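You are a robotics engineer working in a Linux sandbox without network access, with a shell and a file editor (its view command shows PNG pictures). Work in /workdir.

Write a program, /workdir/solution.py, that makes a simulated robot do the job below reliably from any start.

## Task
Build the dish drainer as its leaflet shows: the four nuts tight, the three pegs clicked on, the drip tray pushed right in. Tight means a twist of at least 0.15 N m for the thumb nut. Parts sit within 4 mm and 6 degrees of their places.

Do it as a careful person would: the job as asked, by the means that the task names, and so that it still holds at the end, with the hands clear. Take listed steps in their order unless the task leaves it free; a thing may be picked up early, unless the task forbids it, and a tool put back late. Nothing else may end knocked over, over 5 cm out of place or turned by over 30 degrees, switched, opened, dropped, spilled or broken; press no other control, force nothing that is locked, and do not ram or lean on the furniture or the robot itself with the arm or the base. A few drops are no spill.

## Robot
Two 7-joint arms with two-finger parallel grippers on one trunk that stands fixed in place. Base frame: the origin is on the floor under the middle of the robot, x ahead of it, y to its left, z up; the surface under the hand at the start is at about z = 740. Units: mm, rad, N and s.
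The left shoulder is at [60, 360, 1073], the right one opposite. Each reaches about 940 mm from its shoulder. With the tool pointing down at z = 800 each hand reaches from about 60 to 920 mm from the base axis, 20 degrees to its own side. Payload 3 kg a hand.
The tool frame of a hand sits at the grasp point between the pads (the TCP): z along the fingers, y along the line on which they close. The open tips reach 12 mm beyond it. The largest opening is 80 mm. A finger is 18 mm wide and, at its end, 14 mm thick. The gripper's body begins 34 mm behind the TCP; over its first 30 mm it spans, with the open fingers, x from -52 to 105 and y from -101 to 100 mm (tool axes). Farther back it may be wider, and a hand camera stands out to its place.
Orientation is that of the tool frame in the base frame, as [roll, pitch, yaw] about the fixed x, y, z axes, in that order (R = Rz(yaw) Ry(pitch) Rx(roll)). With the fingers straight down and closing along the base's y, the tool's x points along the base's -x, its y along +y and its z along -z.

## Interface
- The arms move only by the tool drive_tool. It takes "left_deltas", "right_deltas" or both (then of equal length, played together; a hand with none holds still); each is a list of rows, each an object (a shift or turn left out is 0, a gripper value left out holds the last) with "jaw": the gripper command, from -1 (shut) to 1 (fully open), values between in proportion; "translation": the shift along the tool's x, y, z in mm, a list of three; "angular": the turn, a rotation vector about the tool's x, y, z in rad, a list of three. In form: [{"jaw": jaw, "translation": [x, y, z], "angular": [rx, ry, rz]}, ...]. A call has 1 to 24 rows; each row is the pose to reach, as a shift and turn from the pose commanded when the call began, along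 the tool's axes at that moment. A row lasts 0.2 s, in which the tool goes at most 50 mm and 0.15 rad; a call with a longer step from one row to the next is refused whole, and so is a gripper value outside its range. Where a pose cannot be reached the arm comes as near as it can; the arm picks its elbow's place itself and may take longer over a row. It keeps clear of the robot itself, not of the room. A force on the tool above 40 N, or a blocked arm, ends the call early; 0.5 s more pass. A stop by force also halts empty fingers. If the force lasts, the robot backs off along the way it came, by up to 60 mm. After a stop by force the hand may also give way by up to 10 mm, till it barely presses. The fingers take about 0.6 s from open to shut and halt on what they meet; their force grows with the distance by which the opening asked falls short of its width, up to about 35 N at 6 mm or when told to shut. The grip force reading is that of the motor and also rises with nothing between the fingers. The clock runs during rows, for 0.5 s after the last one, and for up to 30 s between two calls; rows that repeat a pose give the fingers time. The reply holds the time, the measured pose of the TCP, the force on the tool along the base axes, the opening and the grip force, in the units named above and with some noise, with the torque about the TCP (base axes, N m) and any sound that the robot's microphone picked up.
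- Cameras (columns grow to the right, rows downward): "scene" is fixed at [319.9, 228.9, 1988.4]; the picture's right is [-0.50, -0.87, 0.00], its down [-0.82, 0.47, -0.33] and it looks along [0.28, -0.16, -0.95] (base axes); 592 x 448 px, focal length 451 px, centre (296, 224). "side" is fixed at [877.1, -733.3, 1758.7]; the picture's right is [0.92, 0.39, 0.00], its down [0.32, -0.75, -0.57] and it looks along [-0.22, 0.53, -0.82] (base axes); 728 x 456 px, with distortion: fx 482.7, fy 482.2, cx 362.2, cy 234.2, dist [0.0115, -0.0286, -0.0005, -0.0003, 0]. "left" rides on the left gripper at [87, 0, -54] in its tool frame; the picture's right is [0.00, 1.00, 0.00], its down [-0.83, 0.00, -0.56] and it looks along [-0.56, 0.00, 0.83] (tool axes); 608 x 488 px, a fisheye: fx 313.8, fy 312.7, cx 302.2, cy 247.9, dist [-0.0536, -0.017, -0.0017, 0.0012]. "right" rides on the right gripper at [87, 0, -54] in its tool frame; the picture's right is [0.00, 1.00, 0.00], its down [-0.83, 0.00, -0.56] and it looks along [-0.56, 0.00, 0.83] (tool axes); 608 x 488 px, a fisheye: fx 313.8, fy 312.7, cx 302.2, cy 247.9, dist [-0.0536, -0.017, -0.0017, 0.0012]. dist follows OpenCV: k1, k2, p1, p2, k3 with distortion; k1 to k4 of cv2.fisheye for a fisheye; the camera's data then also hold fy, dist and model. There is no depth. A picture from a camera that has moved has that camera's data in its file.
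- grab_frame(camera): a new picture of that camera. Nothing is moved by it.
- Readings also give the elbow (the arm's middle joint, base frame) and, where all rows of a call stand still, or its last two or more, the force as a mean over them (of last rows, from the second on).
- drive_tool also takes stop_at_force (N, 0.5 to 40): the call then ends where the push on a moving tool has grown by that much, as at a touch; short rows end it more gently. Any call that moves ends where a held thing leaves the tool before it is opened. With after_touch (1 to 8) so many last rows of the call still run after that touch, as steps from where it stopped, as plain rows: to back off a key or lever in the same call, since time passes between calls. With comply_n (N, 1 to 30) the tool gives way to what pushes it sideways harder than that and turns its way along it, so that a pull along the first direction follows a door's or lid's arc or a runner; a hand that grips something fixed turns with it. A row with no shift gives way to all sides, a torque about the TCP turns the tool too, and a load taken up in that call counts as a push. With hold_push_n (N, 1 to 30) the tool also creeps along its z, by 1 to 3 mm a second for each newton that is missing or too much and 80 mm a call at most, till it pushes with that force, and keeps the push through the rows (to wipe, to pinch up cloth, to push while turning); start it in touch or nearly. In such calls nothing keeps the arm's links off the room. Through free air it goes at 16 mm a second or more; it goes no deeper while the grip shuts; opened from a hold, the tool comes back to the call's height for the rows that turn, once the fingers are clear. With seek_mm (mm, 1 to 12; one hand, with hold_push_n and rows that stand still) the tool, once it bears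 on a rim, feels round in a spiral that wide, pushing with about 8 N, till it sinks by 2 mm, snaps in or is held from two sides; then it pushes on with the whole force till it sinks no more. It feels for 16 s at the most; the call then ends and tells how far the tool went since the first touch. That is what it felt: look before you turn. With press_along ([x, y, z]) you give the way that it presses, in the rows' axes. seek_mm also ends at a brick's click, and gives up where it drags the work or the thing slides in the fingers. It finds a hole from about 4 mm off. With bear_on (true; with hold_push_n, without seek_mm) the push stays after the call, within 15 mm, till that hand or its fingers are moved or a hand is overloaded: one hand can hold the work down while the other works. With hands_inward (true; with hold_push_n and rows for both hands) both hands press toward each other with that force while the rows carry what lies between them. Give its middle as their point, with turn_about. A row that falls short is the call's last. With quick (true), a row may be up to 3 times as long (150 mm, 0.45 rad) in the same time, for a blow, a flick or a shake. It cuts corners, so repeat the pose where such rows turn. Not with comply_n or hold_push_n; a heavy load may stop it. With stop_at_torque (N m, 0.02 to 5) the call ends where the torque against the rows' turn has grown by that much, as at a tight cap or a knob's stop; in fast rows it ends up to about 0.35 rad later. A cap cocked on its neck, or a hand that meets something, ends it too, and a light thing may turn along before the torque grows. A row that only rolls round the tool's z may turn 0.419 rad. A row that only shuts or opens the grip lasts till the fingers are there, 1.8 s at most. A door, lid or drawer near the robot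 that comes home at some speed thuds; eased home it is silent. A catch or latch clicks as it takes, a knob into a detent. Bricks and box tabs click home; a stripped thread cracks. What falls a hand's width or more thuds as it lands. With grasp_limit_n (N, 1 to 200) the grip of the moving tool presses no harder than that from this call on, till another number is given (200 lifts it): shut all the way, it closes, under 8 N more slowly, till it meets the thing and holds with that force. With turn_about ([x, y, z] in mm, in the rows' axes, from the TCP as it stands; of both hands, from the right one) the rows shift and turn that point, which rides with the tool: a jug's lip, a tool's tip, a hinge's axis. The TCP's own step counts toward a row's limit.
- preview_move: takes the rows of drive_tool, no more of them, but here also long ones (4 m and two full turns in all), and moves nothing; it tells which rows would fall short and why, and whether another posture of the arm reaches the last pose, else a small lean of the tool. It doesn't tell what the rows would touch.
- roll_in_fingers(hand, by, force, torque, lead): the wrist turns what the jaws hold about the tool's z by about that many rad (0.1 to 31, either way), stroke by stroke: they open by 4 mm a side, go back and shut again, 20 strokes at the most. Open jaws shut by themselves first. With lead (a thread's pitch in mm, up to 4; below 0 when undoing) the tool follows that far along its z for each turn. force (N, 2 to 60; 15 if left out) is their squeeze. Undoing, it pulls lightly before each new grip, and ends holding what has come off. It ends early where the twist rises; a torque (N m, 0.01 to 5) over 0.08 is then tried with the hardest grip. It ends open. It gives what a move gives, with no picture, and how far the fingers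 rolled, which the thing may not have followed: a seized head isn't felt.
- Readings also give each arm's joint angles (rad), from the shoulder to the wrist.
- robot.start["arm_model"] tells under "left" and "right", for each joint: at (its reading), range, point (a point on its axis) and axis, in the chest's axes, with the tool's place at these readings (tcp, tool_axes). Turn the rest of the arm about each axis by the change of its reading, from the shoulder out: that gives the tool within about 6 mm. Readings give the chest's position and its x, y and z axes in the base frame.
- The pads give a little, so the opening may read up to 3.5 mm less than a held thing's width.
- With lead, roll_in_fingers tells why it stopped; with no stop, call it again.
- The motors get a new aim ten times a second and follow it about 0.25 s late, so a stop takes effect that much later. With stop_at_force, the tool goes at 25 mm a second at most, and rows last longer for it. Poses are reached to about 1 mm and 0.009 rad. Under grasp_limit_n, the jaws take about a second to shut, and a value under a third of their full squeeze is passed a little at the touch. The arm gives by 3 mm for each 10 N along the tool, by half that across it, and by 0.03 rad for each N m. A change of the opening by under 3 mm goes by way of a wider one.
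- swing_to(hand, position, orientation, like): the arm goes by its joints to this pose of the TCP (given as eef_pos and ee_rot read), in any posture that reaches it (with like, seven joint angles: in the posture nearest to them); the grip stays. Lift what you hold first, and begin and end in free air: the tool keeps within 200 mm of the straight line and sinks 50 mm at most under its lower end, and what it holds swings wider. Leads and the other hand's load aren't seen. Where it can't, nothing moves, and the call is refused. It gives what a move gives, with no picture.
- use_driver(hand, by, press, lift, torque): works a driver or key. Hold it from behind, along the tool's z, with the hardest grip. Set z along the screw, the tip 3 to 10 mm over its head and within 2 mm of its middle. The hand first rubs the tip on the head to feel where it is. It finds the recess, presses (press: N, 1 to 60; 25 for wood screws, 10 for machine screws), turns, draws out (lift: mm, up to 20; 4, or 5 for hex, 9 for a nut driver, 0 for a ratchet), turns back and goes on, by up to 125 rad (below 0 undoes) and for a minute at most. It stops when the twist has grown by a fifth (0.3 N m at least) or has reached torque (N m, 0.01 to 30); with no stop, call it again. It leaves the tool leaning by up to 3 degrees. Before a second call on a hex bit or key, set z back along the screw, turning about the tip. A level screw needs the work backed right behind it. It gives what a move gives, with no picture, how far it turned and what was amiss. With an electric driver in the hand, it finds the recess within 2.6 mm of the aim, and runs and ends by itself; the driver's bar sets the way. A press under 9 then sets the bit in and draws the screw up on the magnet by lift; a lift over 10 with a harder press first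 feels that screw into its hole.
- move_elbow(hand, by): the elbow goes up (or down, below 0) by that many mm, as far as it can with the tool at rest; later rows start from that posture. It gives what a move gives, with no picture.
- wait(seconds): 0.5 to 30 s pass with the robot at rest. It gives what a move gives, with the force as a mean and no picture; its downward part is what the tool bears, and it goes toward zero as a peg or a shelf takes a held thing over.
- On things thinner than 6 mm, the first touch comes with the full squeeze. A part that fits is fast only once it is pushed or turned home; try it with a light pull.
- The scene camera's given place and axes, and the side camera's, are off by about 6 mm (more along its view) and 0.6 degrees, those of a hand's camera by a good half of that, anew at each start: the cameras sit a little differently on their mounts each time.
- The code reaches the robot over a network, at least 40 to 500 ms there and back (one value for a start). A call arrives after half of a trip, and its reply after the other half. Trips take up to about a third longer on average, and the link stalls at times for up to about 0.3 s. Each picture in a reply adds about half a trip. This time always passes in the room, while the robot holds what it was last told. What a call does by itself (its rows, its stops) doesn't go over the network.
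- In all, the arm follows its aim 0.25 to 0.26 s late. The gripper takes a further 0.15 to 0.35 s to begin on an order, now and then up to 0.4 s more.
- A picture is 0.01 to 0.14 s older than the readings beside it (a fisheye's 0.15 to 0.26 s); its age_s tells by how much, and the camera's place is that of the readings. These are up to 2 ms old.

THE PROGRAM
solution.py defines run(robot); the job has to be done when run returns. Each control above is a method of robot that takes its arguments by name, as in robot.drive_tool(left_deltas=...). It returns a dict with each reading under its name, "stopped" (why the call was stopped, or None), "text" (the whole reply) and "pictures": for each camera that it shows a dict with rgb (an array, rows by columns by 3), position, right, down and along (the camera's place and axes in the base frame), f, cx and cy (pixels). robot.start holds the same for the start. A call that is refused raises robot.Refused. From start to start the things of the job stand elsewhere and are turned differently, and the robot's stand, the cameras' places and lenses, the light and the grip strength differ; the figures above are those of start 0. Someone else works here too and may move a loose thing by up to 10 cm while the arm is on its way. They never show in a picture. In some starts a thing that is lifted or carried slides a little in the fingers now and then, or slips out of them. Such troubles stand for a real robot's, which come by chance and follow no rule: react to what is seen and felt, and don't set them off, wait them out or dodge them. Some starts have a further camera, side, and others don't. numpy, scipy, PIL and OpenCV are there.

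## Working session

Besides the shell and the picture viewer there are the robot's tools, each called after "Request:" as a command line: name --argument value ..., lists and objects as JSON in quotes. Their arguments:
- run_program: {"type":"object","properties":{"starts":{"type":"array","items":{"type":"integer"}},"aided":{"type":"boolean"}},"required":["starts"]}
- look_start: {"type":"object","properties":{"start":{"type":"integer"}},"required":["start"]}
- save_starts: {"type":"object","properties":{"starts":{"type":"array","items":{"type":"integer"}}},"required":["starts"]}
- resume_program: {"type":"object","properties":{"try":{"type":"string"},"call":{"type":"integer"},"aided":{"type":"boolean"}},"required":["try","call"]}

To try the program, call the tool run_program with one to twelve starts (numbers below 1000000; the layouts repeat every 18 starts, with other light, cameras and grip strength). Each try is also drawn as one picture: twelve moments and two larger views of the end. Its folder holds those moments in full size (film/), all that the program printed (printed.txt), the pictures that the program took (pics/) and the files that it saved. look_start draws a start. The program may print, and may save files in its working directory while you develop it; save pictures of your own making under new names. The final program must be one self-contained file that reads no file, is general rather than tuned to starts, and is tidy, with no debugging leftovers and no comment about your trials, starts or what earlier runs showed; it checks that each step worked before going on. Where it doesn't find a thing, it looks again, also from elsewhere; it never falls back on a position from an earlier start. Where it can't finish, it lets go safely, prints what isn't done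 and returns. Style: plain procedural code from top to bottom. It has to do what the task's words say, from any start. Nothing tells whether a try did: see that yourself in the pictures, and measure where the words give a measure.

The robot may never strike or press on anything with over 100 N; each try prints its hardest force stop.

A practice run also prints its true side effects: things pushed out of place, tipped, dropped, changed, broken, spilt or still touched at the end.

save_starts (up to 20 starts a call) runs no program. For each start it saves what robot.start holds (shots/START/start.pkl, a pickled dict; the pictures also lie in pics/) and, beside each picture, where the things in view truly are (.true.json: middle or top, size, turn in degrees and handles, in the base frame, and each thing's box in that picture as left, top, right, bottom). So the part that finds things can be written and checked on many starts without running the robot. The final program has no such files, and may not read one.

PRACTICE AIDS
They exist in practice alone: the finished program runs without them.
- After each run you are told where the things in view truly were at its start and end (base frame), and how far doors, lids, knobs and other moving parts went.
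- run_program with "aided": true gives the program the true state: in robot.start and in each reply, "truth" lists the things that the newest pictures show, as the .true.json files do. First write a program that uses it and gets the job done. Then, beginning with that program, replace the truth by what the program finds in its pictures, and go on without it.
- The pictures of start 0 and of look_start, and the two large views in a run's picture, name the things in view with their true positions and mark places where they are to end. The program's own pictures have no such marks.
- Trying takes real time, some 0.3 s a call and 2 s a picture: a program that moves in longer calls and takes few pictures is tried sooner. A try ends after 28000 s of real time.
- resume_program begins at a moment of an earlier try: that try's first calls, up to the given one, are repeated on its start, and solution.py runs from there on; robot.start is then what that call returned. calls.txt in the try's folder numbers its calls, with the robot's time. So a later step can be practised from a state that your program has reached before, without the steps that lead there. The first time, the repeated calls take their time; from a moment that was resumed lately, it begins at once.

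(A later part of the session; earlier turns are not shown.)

```bash
cd /workdir && ls && wc -l src/*.py tools/*.py && cat mk.sh
```

```text
mk.sh
pics
runs
shots
solution.py
src
start0
tools
view
   56 src/0_base0.py
   94 src/a_head.py
   76 src/b_shapes.py
  100 src/c_arm.py
  196 src/c_see.py
  169 src/d_move.py
   77 src/fit.py
   42 src/z_dev.py
   40 tools/ba.py
   26 tools/dev.py
   54 tools/geo.py
   16 tools/mont.py
   49 tools/shape.py
   13 tools/snaps.py
 1008 total
#!/bin/bash
cat src/[a-y]_*.py src/z_dev.py ${1:-/tmp/m.py} > solution.py; python3 -c "import solution"
```

```bash
cd /workdir && cat src/a_head.py src/b_shapes.py src/c_arm.py
```

```text
"""Builds the dish drainer in the order of its leaflet: frame, tray, cup, posts, basket, nuts, pegs.

Poses are 4 x 4 matrices in the base frame (mm).  Every part is found by fitting its outline to
the pictures of the hand cameras, and is looked at again before it is gripped, in the fingers, and
in its place.
"""
import cv2
import numpy as np
from scipy.spatial import ConvexHull
from scipy.spatial.transform import Rotation

STRETCHED_ELBOW = 0.7  # rad; with less bend the arm is at the end of its reach
ARM_FOOT = 110.0  # kept free round the axis of an arm's foot
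BOARD = 8.0  # the thickness of the boards on which the parts are laid out
CEILING = 1075.0  # the tool stays below this, clear of anything over the table

S = {}  # what is known in this run: readings, camera corrections, the poses of the things


class Trouble(Exception):
    """A step that could not be done."""


# ---------------------------------------------------------------- geometry

def unit(v):
    return np.asarray(v, float) / np.linalg.norm(v)


def shift(x=0.0, y=0.0, z=0.0):
    T = np.eye(4)
    T[:3, 3] = x, y, z
    return T


def turn(x=0.0, y=0.0, z=0.0):
    """The turn by this rotation vector, in degrees."""
    T = np.eye(4)
    T[:3, :3] = Rotation.from_rotvec([x, y, z], degrees=True).as_matrix()
    return T


def inv(T):
    return np.linalg.inv(T)


def apply(T, points):
    return np.asarray(points, float) @ T[:3, :3].T + T[:3, 3]


def spot(T):
    return T[:3, 3].copy()


def placed(T, point):
    """The orientation of T at another point."""
    T = T.copy()
    T[:3, 3] = point
    return T


def raised(T, height):
    return shift(z=height) @ T


def rotvec(T):
    return Rotation.from_matrix(T[:3, :3]).as_rotvec()


def heading(T):
    return np.degrees(np.arctan2(T[1, 0] - T[0, 1], T[0, 0] + T[1, 1]))


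def lean(T):
    return np.degrees(np.arccos(np.clip(T[2, 2], -1, 1)))


def wrap(angle, period=360):
    return (angle + period / 2) % period - period / 2


def apart(A, B):
    """How far two poses are from each other, in mm and degrees."""
    return np.linalg.norm(spot(A) - spot(B)), np.degrees(np.linalg.norm(rotvec(inv(A) @ B)))


def between(A, B, share):
    return placed(A @ turn(*np.degrees(rotvec(inv(A) @ B)) * share), spot(A) + (spot(B) - spot(A)) * share)


def pointing(yaw, pitch=0.0, roll=0.0):
    """A tool orientation: down, its camera behind it as seen along yaw, its tip pitched forward."""
    return turn(z=yaw) @ turn(y=-pitch) @ turn(x=roll) @ np.diag([-1.0, 1.0, -1.0, 1.0])


# ---------------------------------------------------------------- the parts, as lists of convex pieces
# The drainer's axes: x toward the cup holder, y from the front (tray handle, pegs) to the back.

def rod(a, b, radius, end_radius=None):
    a, b = np.array(a, float), np.array(b, float)
    sides = 8 if radius < 2.8 else 24
    w = unit(b - a)
    u = unit(np.cross(w, [0, 0, 1] if abs(w[2]) < 0.9 else [0, 1, 0]))
    angle = np.arange(sides)[:, None] * 2 * np.pi / sides
    ring = (np.cos(angle) * u + np.sin(angle) * np.cross(w, u)) * 2 / (1 + np.cos(np.pi / sides))
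    return np.vstack([a + radius * ring, b + (end_radius or radius) * ring])


def wire(points, radius):
    return [rod(a, b, radius) for a, b in zip(points, points[1:])]


def lathe(*profile):
    """The convex body through these (radius, height) pairs."""
    return np.vstack([rod((0, 0, z0), (0, 0, z1), r0, r1) for (r0, z0), (r1, z1) in zip(profile, profile[1:])])


def block(x0, x1, y0, y1, z0, z1):
    return np.array([[x, y, z] for x in (x0, x1) for y in (y0, y1) for z in (z0, z1)], float)


def rounded(half_x, half_y, z):
    return np.array([[sx * (half_x - 8 + 8 * np.cos(a)), sy * (half_y - 8 + 8 * np.sin(a)), z]
                     for sx in (-1, 1) for sy in (-1, 1) for a in np.linspace(0, np.pi / 2, 5)])


def wire_basket(rim):
    pieces = []
    for s in (-1, 1):
        pieces += [rod((-130, s * 85, rim), (130, s * 85, rim), 2.5), rod((s * 140, -75, rim), (s * 140, 75, rim), 2.5)]
        pieces += wire([(-140, s * 40, rim), (-118, s * 40, rim - 28), (118, s * 40, rim - 28), (140, s * 40, rim)], 1.2)
    for x in np.linspace(-118, 118, 15):
        pieces += wire([(x, -85, rim), (x, -81.2, rim - 28), (x, -76, rim - 31), (x, 76, rim - 31),
                        (x, 81.2, rim - 28), (x, 85, rim)], 1.2)
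    return pieces


def frame_pieces():
    pieces = [rod((x, y, 0), (x, y, LEG_TOP), 12) for x, y in CORNERS] + wire_basket(FRAME_RIM)
    pieces += wire([(140, -47, FRAME_RIM), (206.5, -47, FRAME_RIM), (206.5, 47, FRAME_RIM), (140, 47, FRAME_RIM)], 2.25)
    for s in (-1, 1):
        pieces += wire([(140, s * 25, FRAME_RIM), (140, s * 25, 14.5), (206.5, s * 25, 14.5), (206.5, s * 25, FRAME_RIM)], 1.8)
        pieces.append(block(s * 122.5, s * 127, -75, 75, 4, 15))
    return pieces + [block(-130, 130, 86.4, 90.8, 4, 15)]


def basket_pieces():
    pieces = [rod((x, y, BASKET_RIM - 3), (x, y, BASKET_RIM + 3), 11.6) for x, y in CORNERS] + wire_basket(BASKET_RIM)
    for x, y in PINS:
        pieces += [block(x - 7.5, x + 7.5, -112.8, -84, 30.1, TAB_TOP), rod((x, y, TAB_TOP), (x, y, PIN_TOP), 3)]
    return pieces


CORNERS = [(-140, 85), (140, 85), (-140, -85), (140, -85)]
PINS = [(-75, -105.3), (0, -105.3), (75, -105.3)]
LEG_TOP, FRAME_RIM, SOCKET_FLOOR = 72.0, 65.7, 30.0
BASKET_RIM, TAB_TOP, PIN_TOP = 32.4, 34.2, 52.0
SHOULDER, STUD_TOP = 150.0, 167.0

SHAPES = {
    'frame': frame_pieces(),
    'basket': basket_pieces(),
    'tray': [np.vstack([rounded(121, 85, 15), rounded(121, 85, 0)]), block(-25, 25, -116.8, -110.8, 0, 23),
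             block(-25, 25, -111, -80, 0, 3)],
    'cup': [np.vstack([rounded(28.5, 42.5, 100), rounded(26, 40.5, 0)])],
    'post': [block(-6, 6, -6, 6, 0, SHOULDER), rod((0, 0, SHOULDER), (0, 0, STUD_TOP), 2.9)],
    'nut': [lathe((12.8, 0), (12.8, 16), (10.4, 18.6))],
    'peg': [lathe((11, 0), (11, 20), (7, 30.5)), lathe((7, 30.5), (6, 58), (3.4, 62))],
}


# ---------------------------------------------------------------- what an arm can reach and what it would touch

def forward(hand, q):
    """The tool poses for these rows of joint angles, with a point and the axis of each joint."""
    arm, start = S['robot'].start['arm_model'][hand], S['robot'].start
    T = shift(*start['chest position'])
    T[:3, :3] = np.transpose(start['chest axes'])
    T = np.tile(T, (len(q), 1, 1))
    points, axes = [], []
    for k, (point, axis) in enumerate(zip(np.array(arm['point']), np.array(arm['axis']))):
        points.append(T[:, :3, :3] @ point + T[:, :3, 3])
        axes.append(T[:, :3, :3] @ axis)
        step = np.tile(np.eye(4), (len(q), 1, 1))
        step[:, :3, :3] = Rotation.from_rotvec(np.outer(q[:, k] - arm['at'][k], axis)).as_matrix()
        step[:, :3, 3] = point - step[:, :3, :3] @ point
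        T = T @ step
    tip = shift(*arm['tcp'])
    tip[:3, :3] = np.transpose(arm['tool_axes'])
    return T @ tip, np.stack(points, 1), np.stack(axes, 1)


def postures(hand, goals):
    """The joint angles, elbow up, for these tool poses, and how much play (rad) the arm has left in each."""
    goals = np.asarray(goals)
    low, high = np.transpose(S['robot'].start['arm_model'][hand]['range'])
    low[3] = STRETCHED_ELBOW
    q = np.tile([0, 0.2, 0, 2.0, 0, 1.0, 0], (len(goals), 1))
    for step in range(20):
        T, points, axes = forward(hand, q)
        error = np.hstack([(goals[:, :3, 3] - T[:, :3, 3]) / 300,
                           Rotation.from_matrix(goals[:, :3, :3] @ T[:, :3, :3].transpose(0, 2, 1)).as_rotvec()])
        if step == 0:
            out = goals[:, :3, 3] - points[:, 0]
            q[:, 0] = np.arctan2(out[:, 1], out[:, 0]) * axes[:, 0, 2]
            q[:, 6] = (error[:, 5] - q[:, 0] * axes[:, 0, 2]) * axes[:, 6, 2]
            continue
        J = np.concatenate([np.cross(axes, T[:, None, :3, 3] - points) / 300, axes], 2)
        change = (J @ np.linalg.solve(J.transpose(0, 2, 1) @ J + 0.001 * np.eye(6), error[..., None]))[..., 0]
        q += change / np.maximum(1, np.abs(change).max(1, keepdims=True) / 0.35)
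    middle = (low[6] + high[6]) / 2
    q[:, 6] = middle + wrap(q[:, 6] - middle, 2 * np.pi)
    swivel = np.abs(np.sin(q[:, 1]) * np.sin(q[:, 2]))
    play = np.minimum(np.minimum(q - low, high - q).min(1), 0.55 - swivel)
    return q, play - 30 * np.linalg.norm(error, axis=1)


def shoulder(hand):
    return forward(hand, np.zeros((1, 7)))[1][0, 0]


def cloud(kind):
    """Points all over a part, in its own axes."""
    if kind not in S['clouds']:
        points = []
        for piece in SHAPES[kind]:
            faces = piece[ConvexHull(piece).simplices]
            steps = np.linspace(0, 1, int(np.linalg.norm(np.ptp(piece, axis=0)) / 5) + 2)[:, None, None, None]
            points.append((faces + steps * (np.roll(faces, 1, axis=1) - faces)).reshape(-1, 3))
        points = np.vstack(points)
        S['clouds'][kind] = points[np.unique(np.round(points / 5), axis=0, return_index=True)[1]]
    return S['clouds'][kind]


def hand_boxes(width):
    """The fingers (the first four) and the body of a hand as (x0, x1, y0, y1, z0, z1) in the tool's axes."""
    y = width / 2
    return np.array([(-9, 9, y, y + 15, -7, 12), (-9, 9, -y - 15, -y, -7, 12),
                     (-11, 11, y + 5, y + 25, -34, -7), (-11, 11, -y - 25, -y - 5, -34, -7),
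                     (-21, 21, -102, 102, -50, -34), (-32, 32, -102, 102, -100, -50), (-52, -20, -25, 25, -76, -40),
                     (75, 110, -22, 22, -80, -44), (20, 100, -15, 15, -110, -65), (-50, 50, -50, 50, -265, -100)], float)


def gap_to_boxes(points, boxes):
    outside = np.maximum(np.maximum(boxes[:, None, ::2] - points, points - boxes[:, None, 1::2]), 0)
    return np.sqrt(np.einsum('bpk,bpk->bp', outside, outside).min(initial=1e6))


def clearance(hand, poses, width, things, load=None):
    """For each tool pose, the least gap between these things or the table and the hand with its wrist,
    and with the load, which is a kind and the tool's pose in its axes."""
    points = np.vstack([np.zeros((0, 3))] + [apply(thing['pose'], cloud(thing['kind'])) for thing in things])
    boxes = hand_boxes(width)
    corners = np.vstack([block(*box) for box in boxes[4:]])
    home = shoulder(hand)
    gaps = []
    for T in poses:
        own = apply(inv(T), points)
        near = own[(np.abs(own - [20, 0, -120]) < [170, 170, 190]).all(1)]
        back = apply(inv(T), home * [1, 1, 0] + spot(T) * [0, 0, 1])
        wrist = np.append(88 * unit(back[:2]), -207)
        gap = min(gap_to_boxes(near, boxes), np.linalg.norm(own - wrist, axis=1).min(initial=1e3) - 70,
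                  apply(T, corners)[:, 2].min() - S['table'] - BOARD,
                  np.linalg.norm((apply(T, corners) - home)[:, :2], axis=1).min() - ARM_FOOT)
        if load:
            kind, grip = load
            box = np.stack([cloud(kind).min(0), cloud(kind).max(0)], 1).reshape(1, 6)
            gap = min(gap, gap_to_boxes(apply(grip, own), box))
        gaps.append(gap)
    return np.array(gaps)
```

```bash
cd /workdir && cat src/c_see.py src/d_move.py src/z_dev.py
```

```text
# ---------------------------------------------------------------- cameras

def eye(pic):
    """Where the camera is, and its axes as rows, with the correction found for its mount."""
    fix = S['mount'][pic['hand']]
    return pic['position'] + fix[:3] @ pic['axes'], cv2.Rodrigues(-fix[3:])[0] @ pic['axes']


def lens(pic, q):
    """The pixels of points given in the camera's axes."""
    r = np.hypot(q[..., 0], q[..., 1]) + 1e-9
    theta = np.minimum(np.arctan2(r, q[..., 2]), 1.45)
    scale = theta * np.polyval([*pic['dist'][::-1], 1], theta * theta) / r
    return np.stack([q[..., 0] * scale * pic['f'] + pic['cx'], q[..., 1] * scale * pic['fy'] + pic['cy']], -1)


def project(pic, points):
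    centre, axes = eye(pic)
    return lens(pic, (points - centre) @ axes.T)


def sight(pic, pixel, height):
    """Where the ray through a pixel meets the level plane at this height."""
    centre, axes = eye(pic)
    x, y = (pixel[0] - pic['cx']) / pic['f'], (pixel[1] - pic['cy']) / pic['fy']
    bent = theta = np.hypot(x, y) + 1e-9
    for _ in range(10):
        theta = bent / np.polyval([*pic['dist'][::-1], 1], theta * theta)
    ray = np.array([x / bent * np.sin(theta), y / bent * np.sin(theta), np.cos(theta)]) @ axes
    return centre + ray * (height - centre[2]) / min(ray[2], -0.05)


def sample(image, pixels):
    flat = np.asarray(pixels, np.float32).reshape(-1, 2)
    grid = np.vstack([flat, np.zeros((1000 - len(flat) % 1000, 2), np.float32)]).reshape(-1, 1000, 2)
    values = cv2.remap(image, grid, None, cv2.INTER_LINEAR)
    return values.reshape(-1, *image.shape[2:])[:len(flat)].reshape(*pixels.shape[:-1], *image.shape[2:])


def outline(pic, pieces, T, gap=3.0):
    """Points along the silhouette of each piece (in the part's axes), their pixels and outward
    normals, the piece that each belongs to, and the mask of all pieces."""
    own = np.vstack(pieces)
    rays = apply(T, own) - eye(pic)[0]
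    rays /= np.linalg.norm(rays, axis=1)[:, None]
    starts = np.cumsum([0] + [len(piece) for piece in pieces])
    middle = np.add.reduceat(rays, starts[:-1])
    middle /= np.linalg.norm(middle, axis=1)[:, None]
    across = np.cross(middle, [0.6, 0.8, 0.001])
    across /= np.linalg.norm(across, axis=1)[:, None]
    owner = np.repeat(np.arange(len(pieces)), np.diff(starts))
    depth = np.maximum((rays * middle[owner]).sum(1), 0.02)
    flat = np.stack([(rays * axis[owner]).sum(1) / depth for axis in (across, np.cross(middle, across))], 1)
    flat = (flat * 1000).astype(np.float32)
    hulls = [cv2.convexHull(flat[a:b], returnPoints=False)[:, 0] + a for a, b in zip(starts, starts[1:])]
    first = np.concatenate(hulls)
    second = np.concatenate([np.append(hull[1:], hull[0]) for hull in hulls])
    length = np.linalg.norm(rays[first] - rays[second], axis=1) * pic['f']
    count = np.maximum(1, np.round(length / gap)).astype(int)
    edge = np.repeat(np.arange(len(first)), count)
    nth = np.arange(len(edge)) - np.repeat(np.cumsum(count) - count, count)
    step = ((own[second] - own[first]) / count[:, None])[edge]
    points = own[first[edge]] + (nth[:, None] + 0.5) * step
    pixels, corners = project(pic, apply(T, points)), project(pic, apply(T, points - step / 2))
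    along = (pixels - corners) / (np.linalg.norm(pixels - corners, axis=1)[:, None] + 1e-12)
    piece = owner[first[edge]]
    mask = np.zeros(pic['rgb'].shape[:2], np.uint8)
    for polygon in np.split(np.round(corners * 16).astype(np.int32), np.flatnonzero(np.diff(piece)) + 1):
        cv2.fillPoly(mask, [polygon], 255, cv2.LINE_8, 4)
    return {'point': points, 'pixel': pixels, 'normal': np.stack([along[:, 1], -along[:, 0]], 1),
            'piece': piece, 'weight': (length / count / gap)[edge]}, mask


def finger_pieces(width):
    pieces = []
    for s in (-1, 1):
        y = width / 2
        pieces += [block(-9, 9, s * y, s * (y + 15), -7, 12.5),
                   np.vstack([block(-9, 9, s * (y + 8), s * (y + 15), -7, -6), block(-11, 11, s * (y + 12), s * (y + 27), -36, -21)])]
    return pieces


def picture(hand):
    """A picture of this hand's camera, with the tool's pose and the part of it that shows the room."""
    return prepared(hand, S['robot'].grab_frame(camera=hand)['pictures'][hand], S['reading'])


def prepared(hand, pic, reading):
    u, _, vt = np.linalg.svd(np.array([pic['right'], pic['down'], pic['along']], float))
    pic = dict(pic, hand=hand, axes=u @ vt, tool=tool(hand, reading), width=reading[hand + '_gripper_width'])
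    smooth = cv2.GaussianBlur(pic['rgb'].astype(np.float32), (0, 0), 0.6)
    red, green, blue = cv2.split(smooth)
    light = smooth.max(2)
    level = max(np.percentile(light[60:-110, 100:-100], 80), 30)
    pic['dark'] = 1 - light / level
    pic['teal'] = ((green + blue) / 2 - red) / level
    pic['blue'] = np.log((blue + 5) / (red + 5))
    pic['any'] = smooth / level
    free = np.zeros(light.shape, np.uint8)
    cv2.circle(free, (round(pic['cx']), round(pic['cy'])), round(0.98 * pic['f']), 255, -1)
    free[outline(pic, finger_pieces(pic['width']) + [block(-20, 20, -102, 102, -45, -33)], pic['tool'], 8)[1] > 0] = 0
    free[round(pic['cy'] + 0.66 * pic['f']):] = 0
    margin = 2 if hand in S['calibrated'] else 16
    pic['free'] = cv2.erode(free, np.ones((2 * margin + 1,) * 2, np.uint8), borderValue=0)
    return pic


# ---------------------------------------------------------------- fitting a part's outline to pictures

COLOUR = {'frame': ('dark', 0.05), 'basket': ('dark', 0.05), 'nut': ('dark', 0.05), 'cup': ('teal', 0.03),
          'peg': ('teal', 0.03), 'tray': ('blue', 0.02), 'post': ('any', 0.05)}
ON_TABLE, LEVEL, ANY_WAY = (0, 1, 5), (0, 1, 2, 5), (0, 1, 2, 3, 4, 5)


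def edges(image, pixels, normals, reach):
    """How far along each normal the nearest strong fall of the image lies, and how steep it is."""
    offsets = np.arange(-reach - 1, reach + 1.01, 0.5)
    line = pixels[:, None] + offsets[None, :, None] * normals[:, None]
    side = (normals[:, ::-1] * [-1, 1])[:, None]
    profile = sum(sample(image, line + s * side) for s in (-1, 0, 1)) / 3
    fall = profile[:, :-2] - profile[:, 2:]
    if fall.ndim == 3:
        fall = np.linalg.norm(fall, axis=2)
    inner = fall[:, 1:-1]
    score = inner * (inner >= fall[:, :-2]) * (inner > fall[:, 2:]) * np.exp(-0.8 * (offsets[2:-2] / reach) ** 2)
    best, row = score.argmax(1), np.arange(len(pixels))
    a, b, c = fall[row, best], fall[row, best + 1], fall[row, best + 2]
    vertex = np.clip(0.25 * (a - c) / np.minimum(a - 2 * b + c, -1e-6), -0.25, 0.25)
    return offsets[best + 2] + vertex, b * (score.max(1) > 0)


def matches(pic, kind, T, reach, pieces=None):
    """The visible outline points of a part, with the edge that each finds in the picture."""
    line, mask = outline(pic, SHAPES[kind], T)
    clear = sample(pic['free'], line['pixel']) > 250
    for gap in (2.0, 3.5):
        clear &= sample(mask, line['pixel'] + gap * line['normal']) < 30
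    if pieces is not None:
        clear &= np.isin(line['piece'], pieces)
    line = {key: value[clear] for key, value in line.items()}
    colour, least = COLOUR[kind]
    offset, steep = edges(pic[colour], line['pixel'], line['normal'], reach) if clear.any() else (np.zeros(0),) * 2
    return dict(line, offset=offset, found=steep > least)


def agreement(pics, kind, T, pieces=None):
    """The share of a part's visible outline that the pictures show in that very place."""
    lines = [matches(pic, kind, T, 2.5, pieces) for pic in pics]
    good = sum(line['weight'] @ (line['found'] & (np.abs(line['offset']) < 1.3)) for line in lines)
    return good / max(sum(line['weight'].sum() for line in lines), 12)


def fit(pics, kind, T, free=ANY_WAY, reaches=(4, 2.5, 2), pieces=None, mounts=(), stiffness=0.0):
    """Moves a part along and about the free base axes until its outline lies on the pictures' edges.
    The camera mounts of the hands named are corrected with it."""
    T = T.copy()
    middle = np.vstack(SHAPES[kind]).mean(0)
    size = 7 + 6 * len(mounts)
    active = list(free) + list(range(6, size))
    moved = np.zeros(size)
    for reach in reaches:
        pivot = apply(T, middle)
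        rows, errors, weights = [], [], []
        for pic in pics:
            line = matches(pic, kind, T, reach, pieces)
            line = {key: value[line['found']] for key, value in line.items()}
            centre, axes = eye(pic)
            world = apply(T, line['point'])
            q = (world - centre) @ axes.T
            slope = np.stack([((lens(pic, q + 0.01 * e) - line['pixel']) * line['normal']).sum(1) * 100 for e in np.eye(3)], 1)
            row = np.zeros((len(q), size))
            row[:, :3], row[:, 3:6], row[:, 6] = slope @ axes, np.cross(world - pivot, slope @ axes), 1
            if pic['hand'] in mounts:
                k = 7 + 6 * mounts.index(pic['hand'])
                row[:, k:k + 3], row[:, k + 3:k + 6] = -slope, -np.cross(q, slope)
            rows.append(row[:, active])
            errors.append(line['offset'])
            weights.append(line['weight'])
        J, error, weight = np.vstack(rows), np.concatenate(errors), np.concatenate(weights)
        if len(error) < 10:
            break
        damping = np.array([0.01] * 3 + [10] * 3 + [5] + ([0.1] * 3 + [2e4] * 3) * len(mounts))[active]
        spring = stiffness * np.array([1] * 3 + [2500] * 3 + [0] * (size - 6))[active]
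        x = np.zeros(len(active))
        for scale in reach * np.array([1, 0.6, 0.4, 0.3, 0.25, 0.25]):
            w = weight / (1 + ((error - J @ x) / scale) ** 2)
            x = np.linalg.solve(J.T @ (w[:, None] * J) + np.diag(damping + spring), J.T @ (w * error) - spring * moved[active])
        step = np.zeros(size)
        step[active] = x
        moved += step
        T = shift(*pivot + step[:3]) @ turn(*np.degrees(step[3:6])) @ shift(*-pivot) @ T
        for k, hand in enumerate(mounts):
            S['mount'][hand] = S['mount'][hand] + step[7 + 6 * k:13 + 6 * k]
    return T


# ---------------------------------------------------------------- moving the hands

CAMERA = np.array([86.5, 0.0, -53.7])
GAZE = np.array([-0.562, 0.0, 0.827])


def tool(hand, reading=None):
    reading = reading or S['reading']
    T = shift(*reading[hand + '_eef_pos'])
    T[:3, :3] = Rotation.from_euler('xyz', reading[hand + '_ee_rot']).as_matrix()
    return T


def force(hand):
    return np.array(S['reading'].get(hand + '_mean force') or S['reading'][hand + '_wrist_force'])


def opening(hand):
    return S['reading'][hand + '_gripper_width']


def aim(hand):
    """The pose last commanded, unless the arm has ended up elsewhere."""
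    far, angle = apart(S['aim'][hand], tool(hand))
    return S['aim'][hand] if far < 1.8 and angle < 0.8 else tool(hand)


def call(name, **arguments):
    S['reading'] = getattr(S['robot'], name)(**arguments)
    return S['reading']


def drive(hand, poses, width=None, **options):
    """One call of drive_tool through these poses.  Tells why it stopped, or None."""
    start = aim(hand)
    rows, last = [], np.zeros(3)
    for T in poses:
        angular = rotvec(inv(start) @ T)
        if angular @ last < 0 and np.linalg.norm(last) > 2:
            angular -= 2 * np.pi * unit(angular)
        rows.append({'translation': spot(inv(start) @ T).tolist(), 'angular': angular.tolist()})
        last = angular
    if width is not None:
        rows = [dict(row, jaw=float(np.clip(width / 40 - 1, -1, 1))) for row in rows]
    stopped = call('drive_tool', **{hand + '_deltas': rows}, **options)['stopped']
    S['aim'][hand] = tool(hand) if stopped or 'hold_push_n' in options or 'comply_n' in options else poses[-1]
    return stopped


def follow(hand, poses, width=None, **options):
    """Drives through any number of poses.  Tells why it stopped, or None."""
    for k in range(0, len(poses), 24):
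        stopped = drive(hand, poses[k:k + 24], width, **options)
        if stopped:
            return stopped
    return None


def move(hand, *goals, stride=45.0, swing=8.0, width=None, rest=0, **options):
    """Goes in straight lines through the goals.  Tells why it stopped, or None."""
    poses = [T for a, b in zip((aim(hand),) + goals, goals) for T in resampled([a, b], stride, swing, True)]
    return follow(hand, poses + [goals[-1]] * rest, width, **options)


def route(hand, goal, things, load):
    """Tool poses that lead round by the joints to the goal, over everything in between."""
    start = aim(hand)
    q = np.array([S['reading'][hand + '_joint angles'], postures(hand, [goal])[0][0]])
    count = int(max(apart(start, goal)[0] / 25, np.abs(q[1] - q[0]).max() / 0.12)) + 4
    share = np.linspace(0, 1, count + 1)
    poses = forward(hand, q[0] + np.outer(share, q[1] - q[0]))[0]
    poses = [between(start @ inv(poses[0]) @ T, goal @ inv(poses[-1]) @ T, s) for T, s in zip(poses, share)]
    home = shoulder(hand)[:2]
    radius = np.interp(share, [0, 1], [np.linalg.norm(spot(T)[:2] - home) for T in (start, goal)])
    width = max(opening(hand), 40)
    wanted = min(25, *clearance(hand, [start, goal], width, things, load)) - 2
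    best = (-np.inf, None)
    for top in np.arange(min(start[2, 3], goal[2, 3]), CEILING + 1, 30):
        for draw_in in (0, 70):
            height = np.maximum(top, np.interp(share, [0, 1], [start[2, 3], goal[2, 3]]))
            reach = np.minimum(radius, max(radius.max() - draw_in, 420))
            path = [placed(T, [*home + r * unit(spot(T)[:2] - home), z]) for T, r, z in zip(poses, reach, height)]
            path = resampled([start] + path + [goal], 15, 8)
            score = min(clearance(hand, path, width, things, load).min() - wanted, 0)
            if score > best[0]:
                score += 300 * min(postures(hand, path)[1][2:-2].min(initial=1) - 0.03, 0)
            if score == 0:
                return path
            best = max(best, (score, path), key=lambda item: item[0])
    if best[0] < -max(wanted - 2, 5):
        raise Trouble('there is no free way for the %s hand' % hand)
    return best[1]


def resampled(path, stride, swing, gentle=False):
    """A path as even steps of at most this shift and turn; if gentle, with shorter ones at its ends."""
    length = np.cumsum([0] + [max(np.divide(apart(a, b), (stride, swing))) + 1e-6 for a, b in zip(path, path[1:])])
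    count = int(length[-1]) + 1
    speed = np.array([0.25, 0.6] + [1.0] * (count - 1) + [0.6, 0.25]) if gentle and count > 1 else np.ones(count)
    where = np.interp(np.cumsum(speed) / speed.sum() * length[-1], length, np.arange(len(path)))
    index = np.minimum(where.astype(int), len(path) - 2)
    return [between(path[k], path[k + 1], at - k) for k, at in zip(index, where)]


def travel(hand, goal, stride=45.0, swing=8.0, width=None):
    """Brings the hand, with what it holds, through free air to the goal."""
    held = S['held'].get(hand)
    things = [thing for thing in S['things'] if thing is not held]
    path = route(hand, goal, things, held and (held['kind'], held['grip']))
    stopped = follow(hand, resampled([aim(hand)] + path, stride, swing, True) + [goal], width)
    elbow = forward(hand, postures(hand, [tool(hand)])[0])[1][0, 3]
    if elbow[2] - S['reading'][hand + '_elbow'][2] > 30:
        call('move_elbow', hand=hand, by=float(elbow[2] - S['reading'][hand + '_elbow'][2]))
    if apart(tool(hand), goal)[0] > 8 or apart(tool(hand), goal)[1] > 4:
        raise Trouble('the %s hand did not get to its place (%s)' % (hand, stopped))


def settle(hand, goal, point=(0, 0, 0), within=0.6, tries=4):
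    """Corrects the arm until this point of the tool is where the goal puts it."""
    for attempt in range(tries):
        now = tool(hand)
        miss = apply(goal, point) - apply(now, point)
        if apart(now, goal)[1] > 0.8 and attempt < 2:
            target = goal @ inv(now) @ aim(hand)
        elif np.linalg.norm(miss * [1, 1, 0.5]) > within:
            target = shift(*miss * (0.7 if np.linalg.norm(miss) < 1.5 else 1)) @ aim(hand)
        else:
            return
        move(hand, target, stride=10, swing=3, rest=2)


def grip(hand, width, **options):
    drive(hand, [aim(hand)] * 3, width, **options)
    return opening(hand)


def looking(target, distance, yaw, pitch=0.0):
    """The tool pose from which its camera has the target in the middle of the picture."""
    T = pointing(yaw, pitch)
    return placed(T, np.asarray(target, float) - apply(T, CAMERA + distance * GAZE))



def in_sight(camera, target, things):
    """Whether none of these things is near the line from the camera to the target."""
    points = np.vstack([np.zeros((0, 3))] + [apply(thing['pose'], cloud(thing['kind'])) for thing in things]) - target
    along = np.clip(points @ unit(camera - target), 0, np.linalg.norm(camera - target))
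    return np.linalg.norm(points - np.outer(along, unit(camera - target)), axis=1).min(initial=99) > 16


def view(hand, target, distance, earlier=(), subject=None, pitch=0):
    """A picture of a point from a free place, from another side than the earlier pictures."""
    options = np.array([(distance * far, yaw, tilt) for far in (1, 1.35, 1.8) for yaw in range(0, 360, 20)
                        for tilt in (-25, -12, 0, 12, 25, 38)])
    poses = np.array([looking(target, *option) for option in options])
    q, play = postures(hand, poses)
    cost = 0.2 * np.abs(q - S['reading'][hand + '_joint angles']).sum(1) + 4 * np.maximum(0.3 - play, 0)
    cost += 1.5 * options[:, 0] / distance + np.abs(options[:, 2] - pitch) / 25
    for pic in earlier:
        cost += 3 * np.maximum(poses[:, :2, 1] @ pic['tool'][:2, 1], 0) ** 2
    usable = [k for k in np.argsort(cost) if play[k] > 0.1 and S['floor'] < poses[k, 2, 3] < CEILING]
    others = [thing for thing in S['things'] if thing is not subject]
    for unhidden in (True, False):
        for T in poses[usable]:
            if clearance(hand, [T], 80, S['things'])[0] > 20 and not (unhidden and not in_sight(apply(T, CAMERA), target, others)):
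                travel(hand, T, width=80)
                return picture(hand)
    raise Trouble('the %s hand finds no place to look from' % hand)

import pickle, time
np.set_printoptions(suppress=True, linewidth=200, precision=2)
L, R = 'left', 'right'
def dev_init(robot):
    S.update(robot=robot, reading=robot.start, mount={L: np.zeros(6), R: np.zeros(6)}, calibrated=set(), n=0, clouds={}, held={}, things=[], table=740.0, floor=0)
    S['aim'] = {h: tool(h) for h in (L, R)}
ORIGIN = {'drainer frame': (-28.5, 0, -36), 'drainer drip tray': (0, 16, -12), 'upper basket': (0, 8.5, -26.3), 'drainer cutlery cup': (0, 0, -50),
          'square post': (0, 0, -83.5), 'thumb nut': (0, 0, -9.4), 'glass peg': (0, 0, -31)}
def truth(name, T=None):
    out = []
    for t in T or S['robot'].start['truth']:
        if name in t['name'] and t['name'] in ORIGIN:
            P = shift(*t['centre']) @ turn(z=t['yaw']) @ shift(*ORIGIN[t['name']]); P[2, 3] = t['foot_top_z'][0]; out.append(P)
    return out
def tell(*names):
    for t in S['robot'].grab_frame(camera='scene').get('truth', []):
        if any(n in t['name'] for n in names): print('   T', t['name'], t['centre'], t['yaw'], t['tilt'], t['foot_top_z'])
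def show(tag, h):
    r = S['reading']
    print(tag, r['time_s'], r[h + '_eef_pos'], r[h + '_ee_rot'], 'F', force(h), r[h + '_moment'], 'w', r[h + '_gripper_width'], r[h + '_finger_force'], (r['stopped'] or '')[:60],
          [l for l in r['text'].split('\n') if not l.startswith(('stopped', 'left_', 'right_', 'chest', 'time', 'truth', 'left joints', 'right joints'))] or '')
def pp(T): return '%s yaw %.2f tilt %s' % (spot(T).round(2), heading(T), np.degrees(T[:2, 2]).round(2))
_picture = picture
def picture(hand, name=''):
    name = name or S.get('tag', ''); pic = _picture(hand); S['n'] += 1
    with open('snap_%03d_%s.pkl' % (S['n'], name or hand), 'wb') as f:
        pickle.dump({'pic': {k: v for k, v in pic.items() if k not in ('dark', 'teal', 'blue', 'free', 'any')}, 'read': {k: v for k, v in S['reading'].items() if k not in ('pictures', 'truth')}, 'mount': dict(S['mount'])}, f)
    return pic
def state(*keys):
    print('STATE', {k: ({a: np.round(b, 5).tolist() for a, b in S[k].items()} if isinstance(S[k], dict) else np.round(S[k], 5).tolist()) for k in keys})
def restore(d):
    for k, v in d.items(): S[k] = {a: np.array(b) for a, b in v.items()} if isinstance(v, dict) else np.array(v)
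    S['calibrated'] = {L, R}

KIND = {'drainer frame': 'frame', 'drainer drip tray': 'tray', 'upper basket': 'basket', 'drainer cutlery cup': 'cup', 'square post': 'post', 'thumb nut': 'nut', 'glass peg': 'peg'}
def true_things():
    T = S['robot'].grab_frame(camera='scene')['truth']
    S['things'] = [{'kind': KIND[n], 'pose': P} for n in KIND for P in truth(n, T)]
def of(kind): return [t for t in S['things'] if t['kind'] == kind]
def ortho(T):
    T = np.array(T); u, _, vt = np.linalg.svd(T[:3, :3]); T[:3, :3] = u @ vt; return T
```

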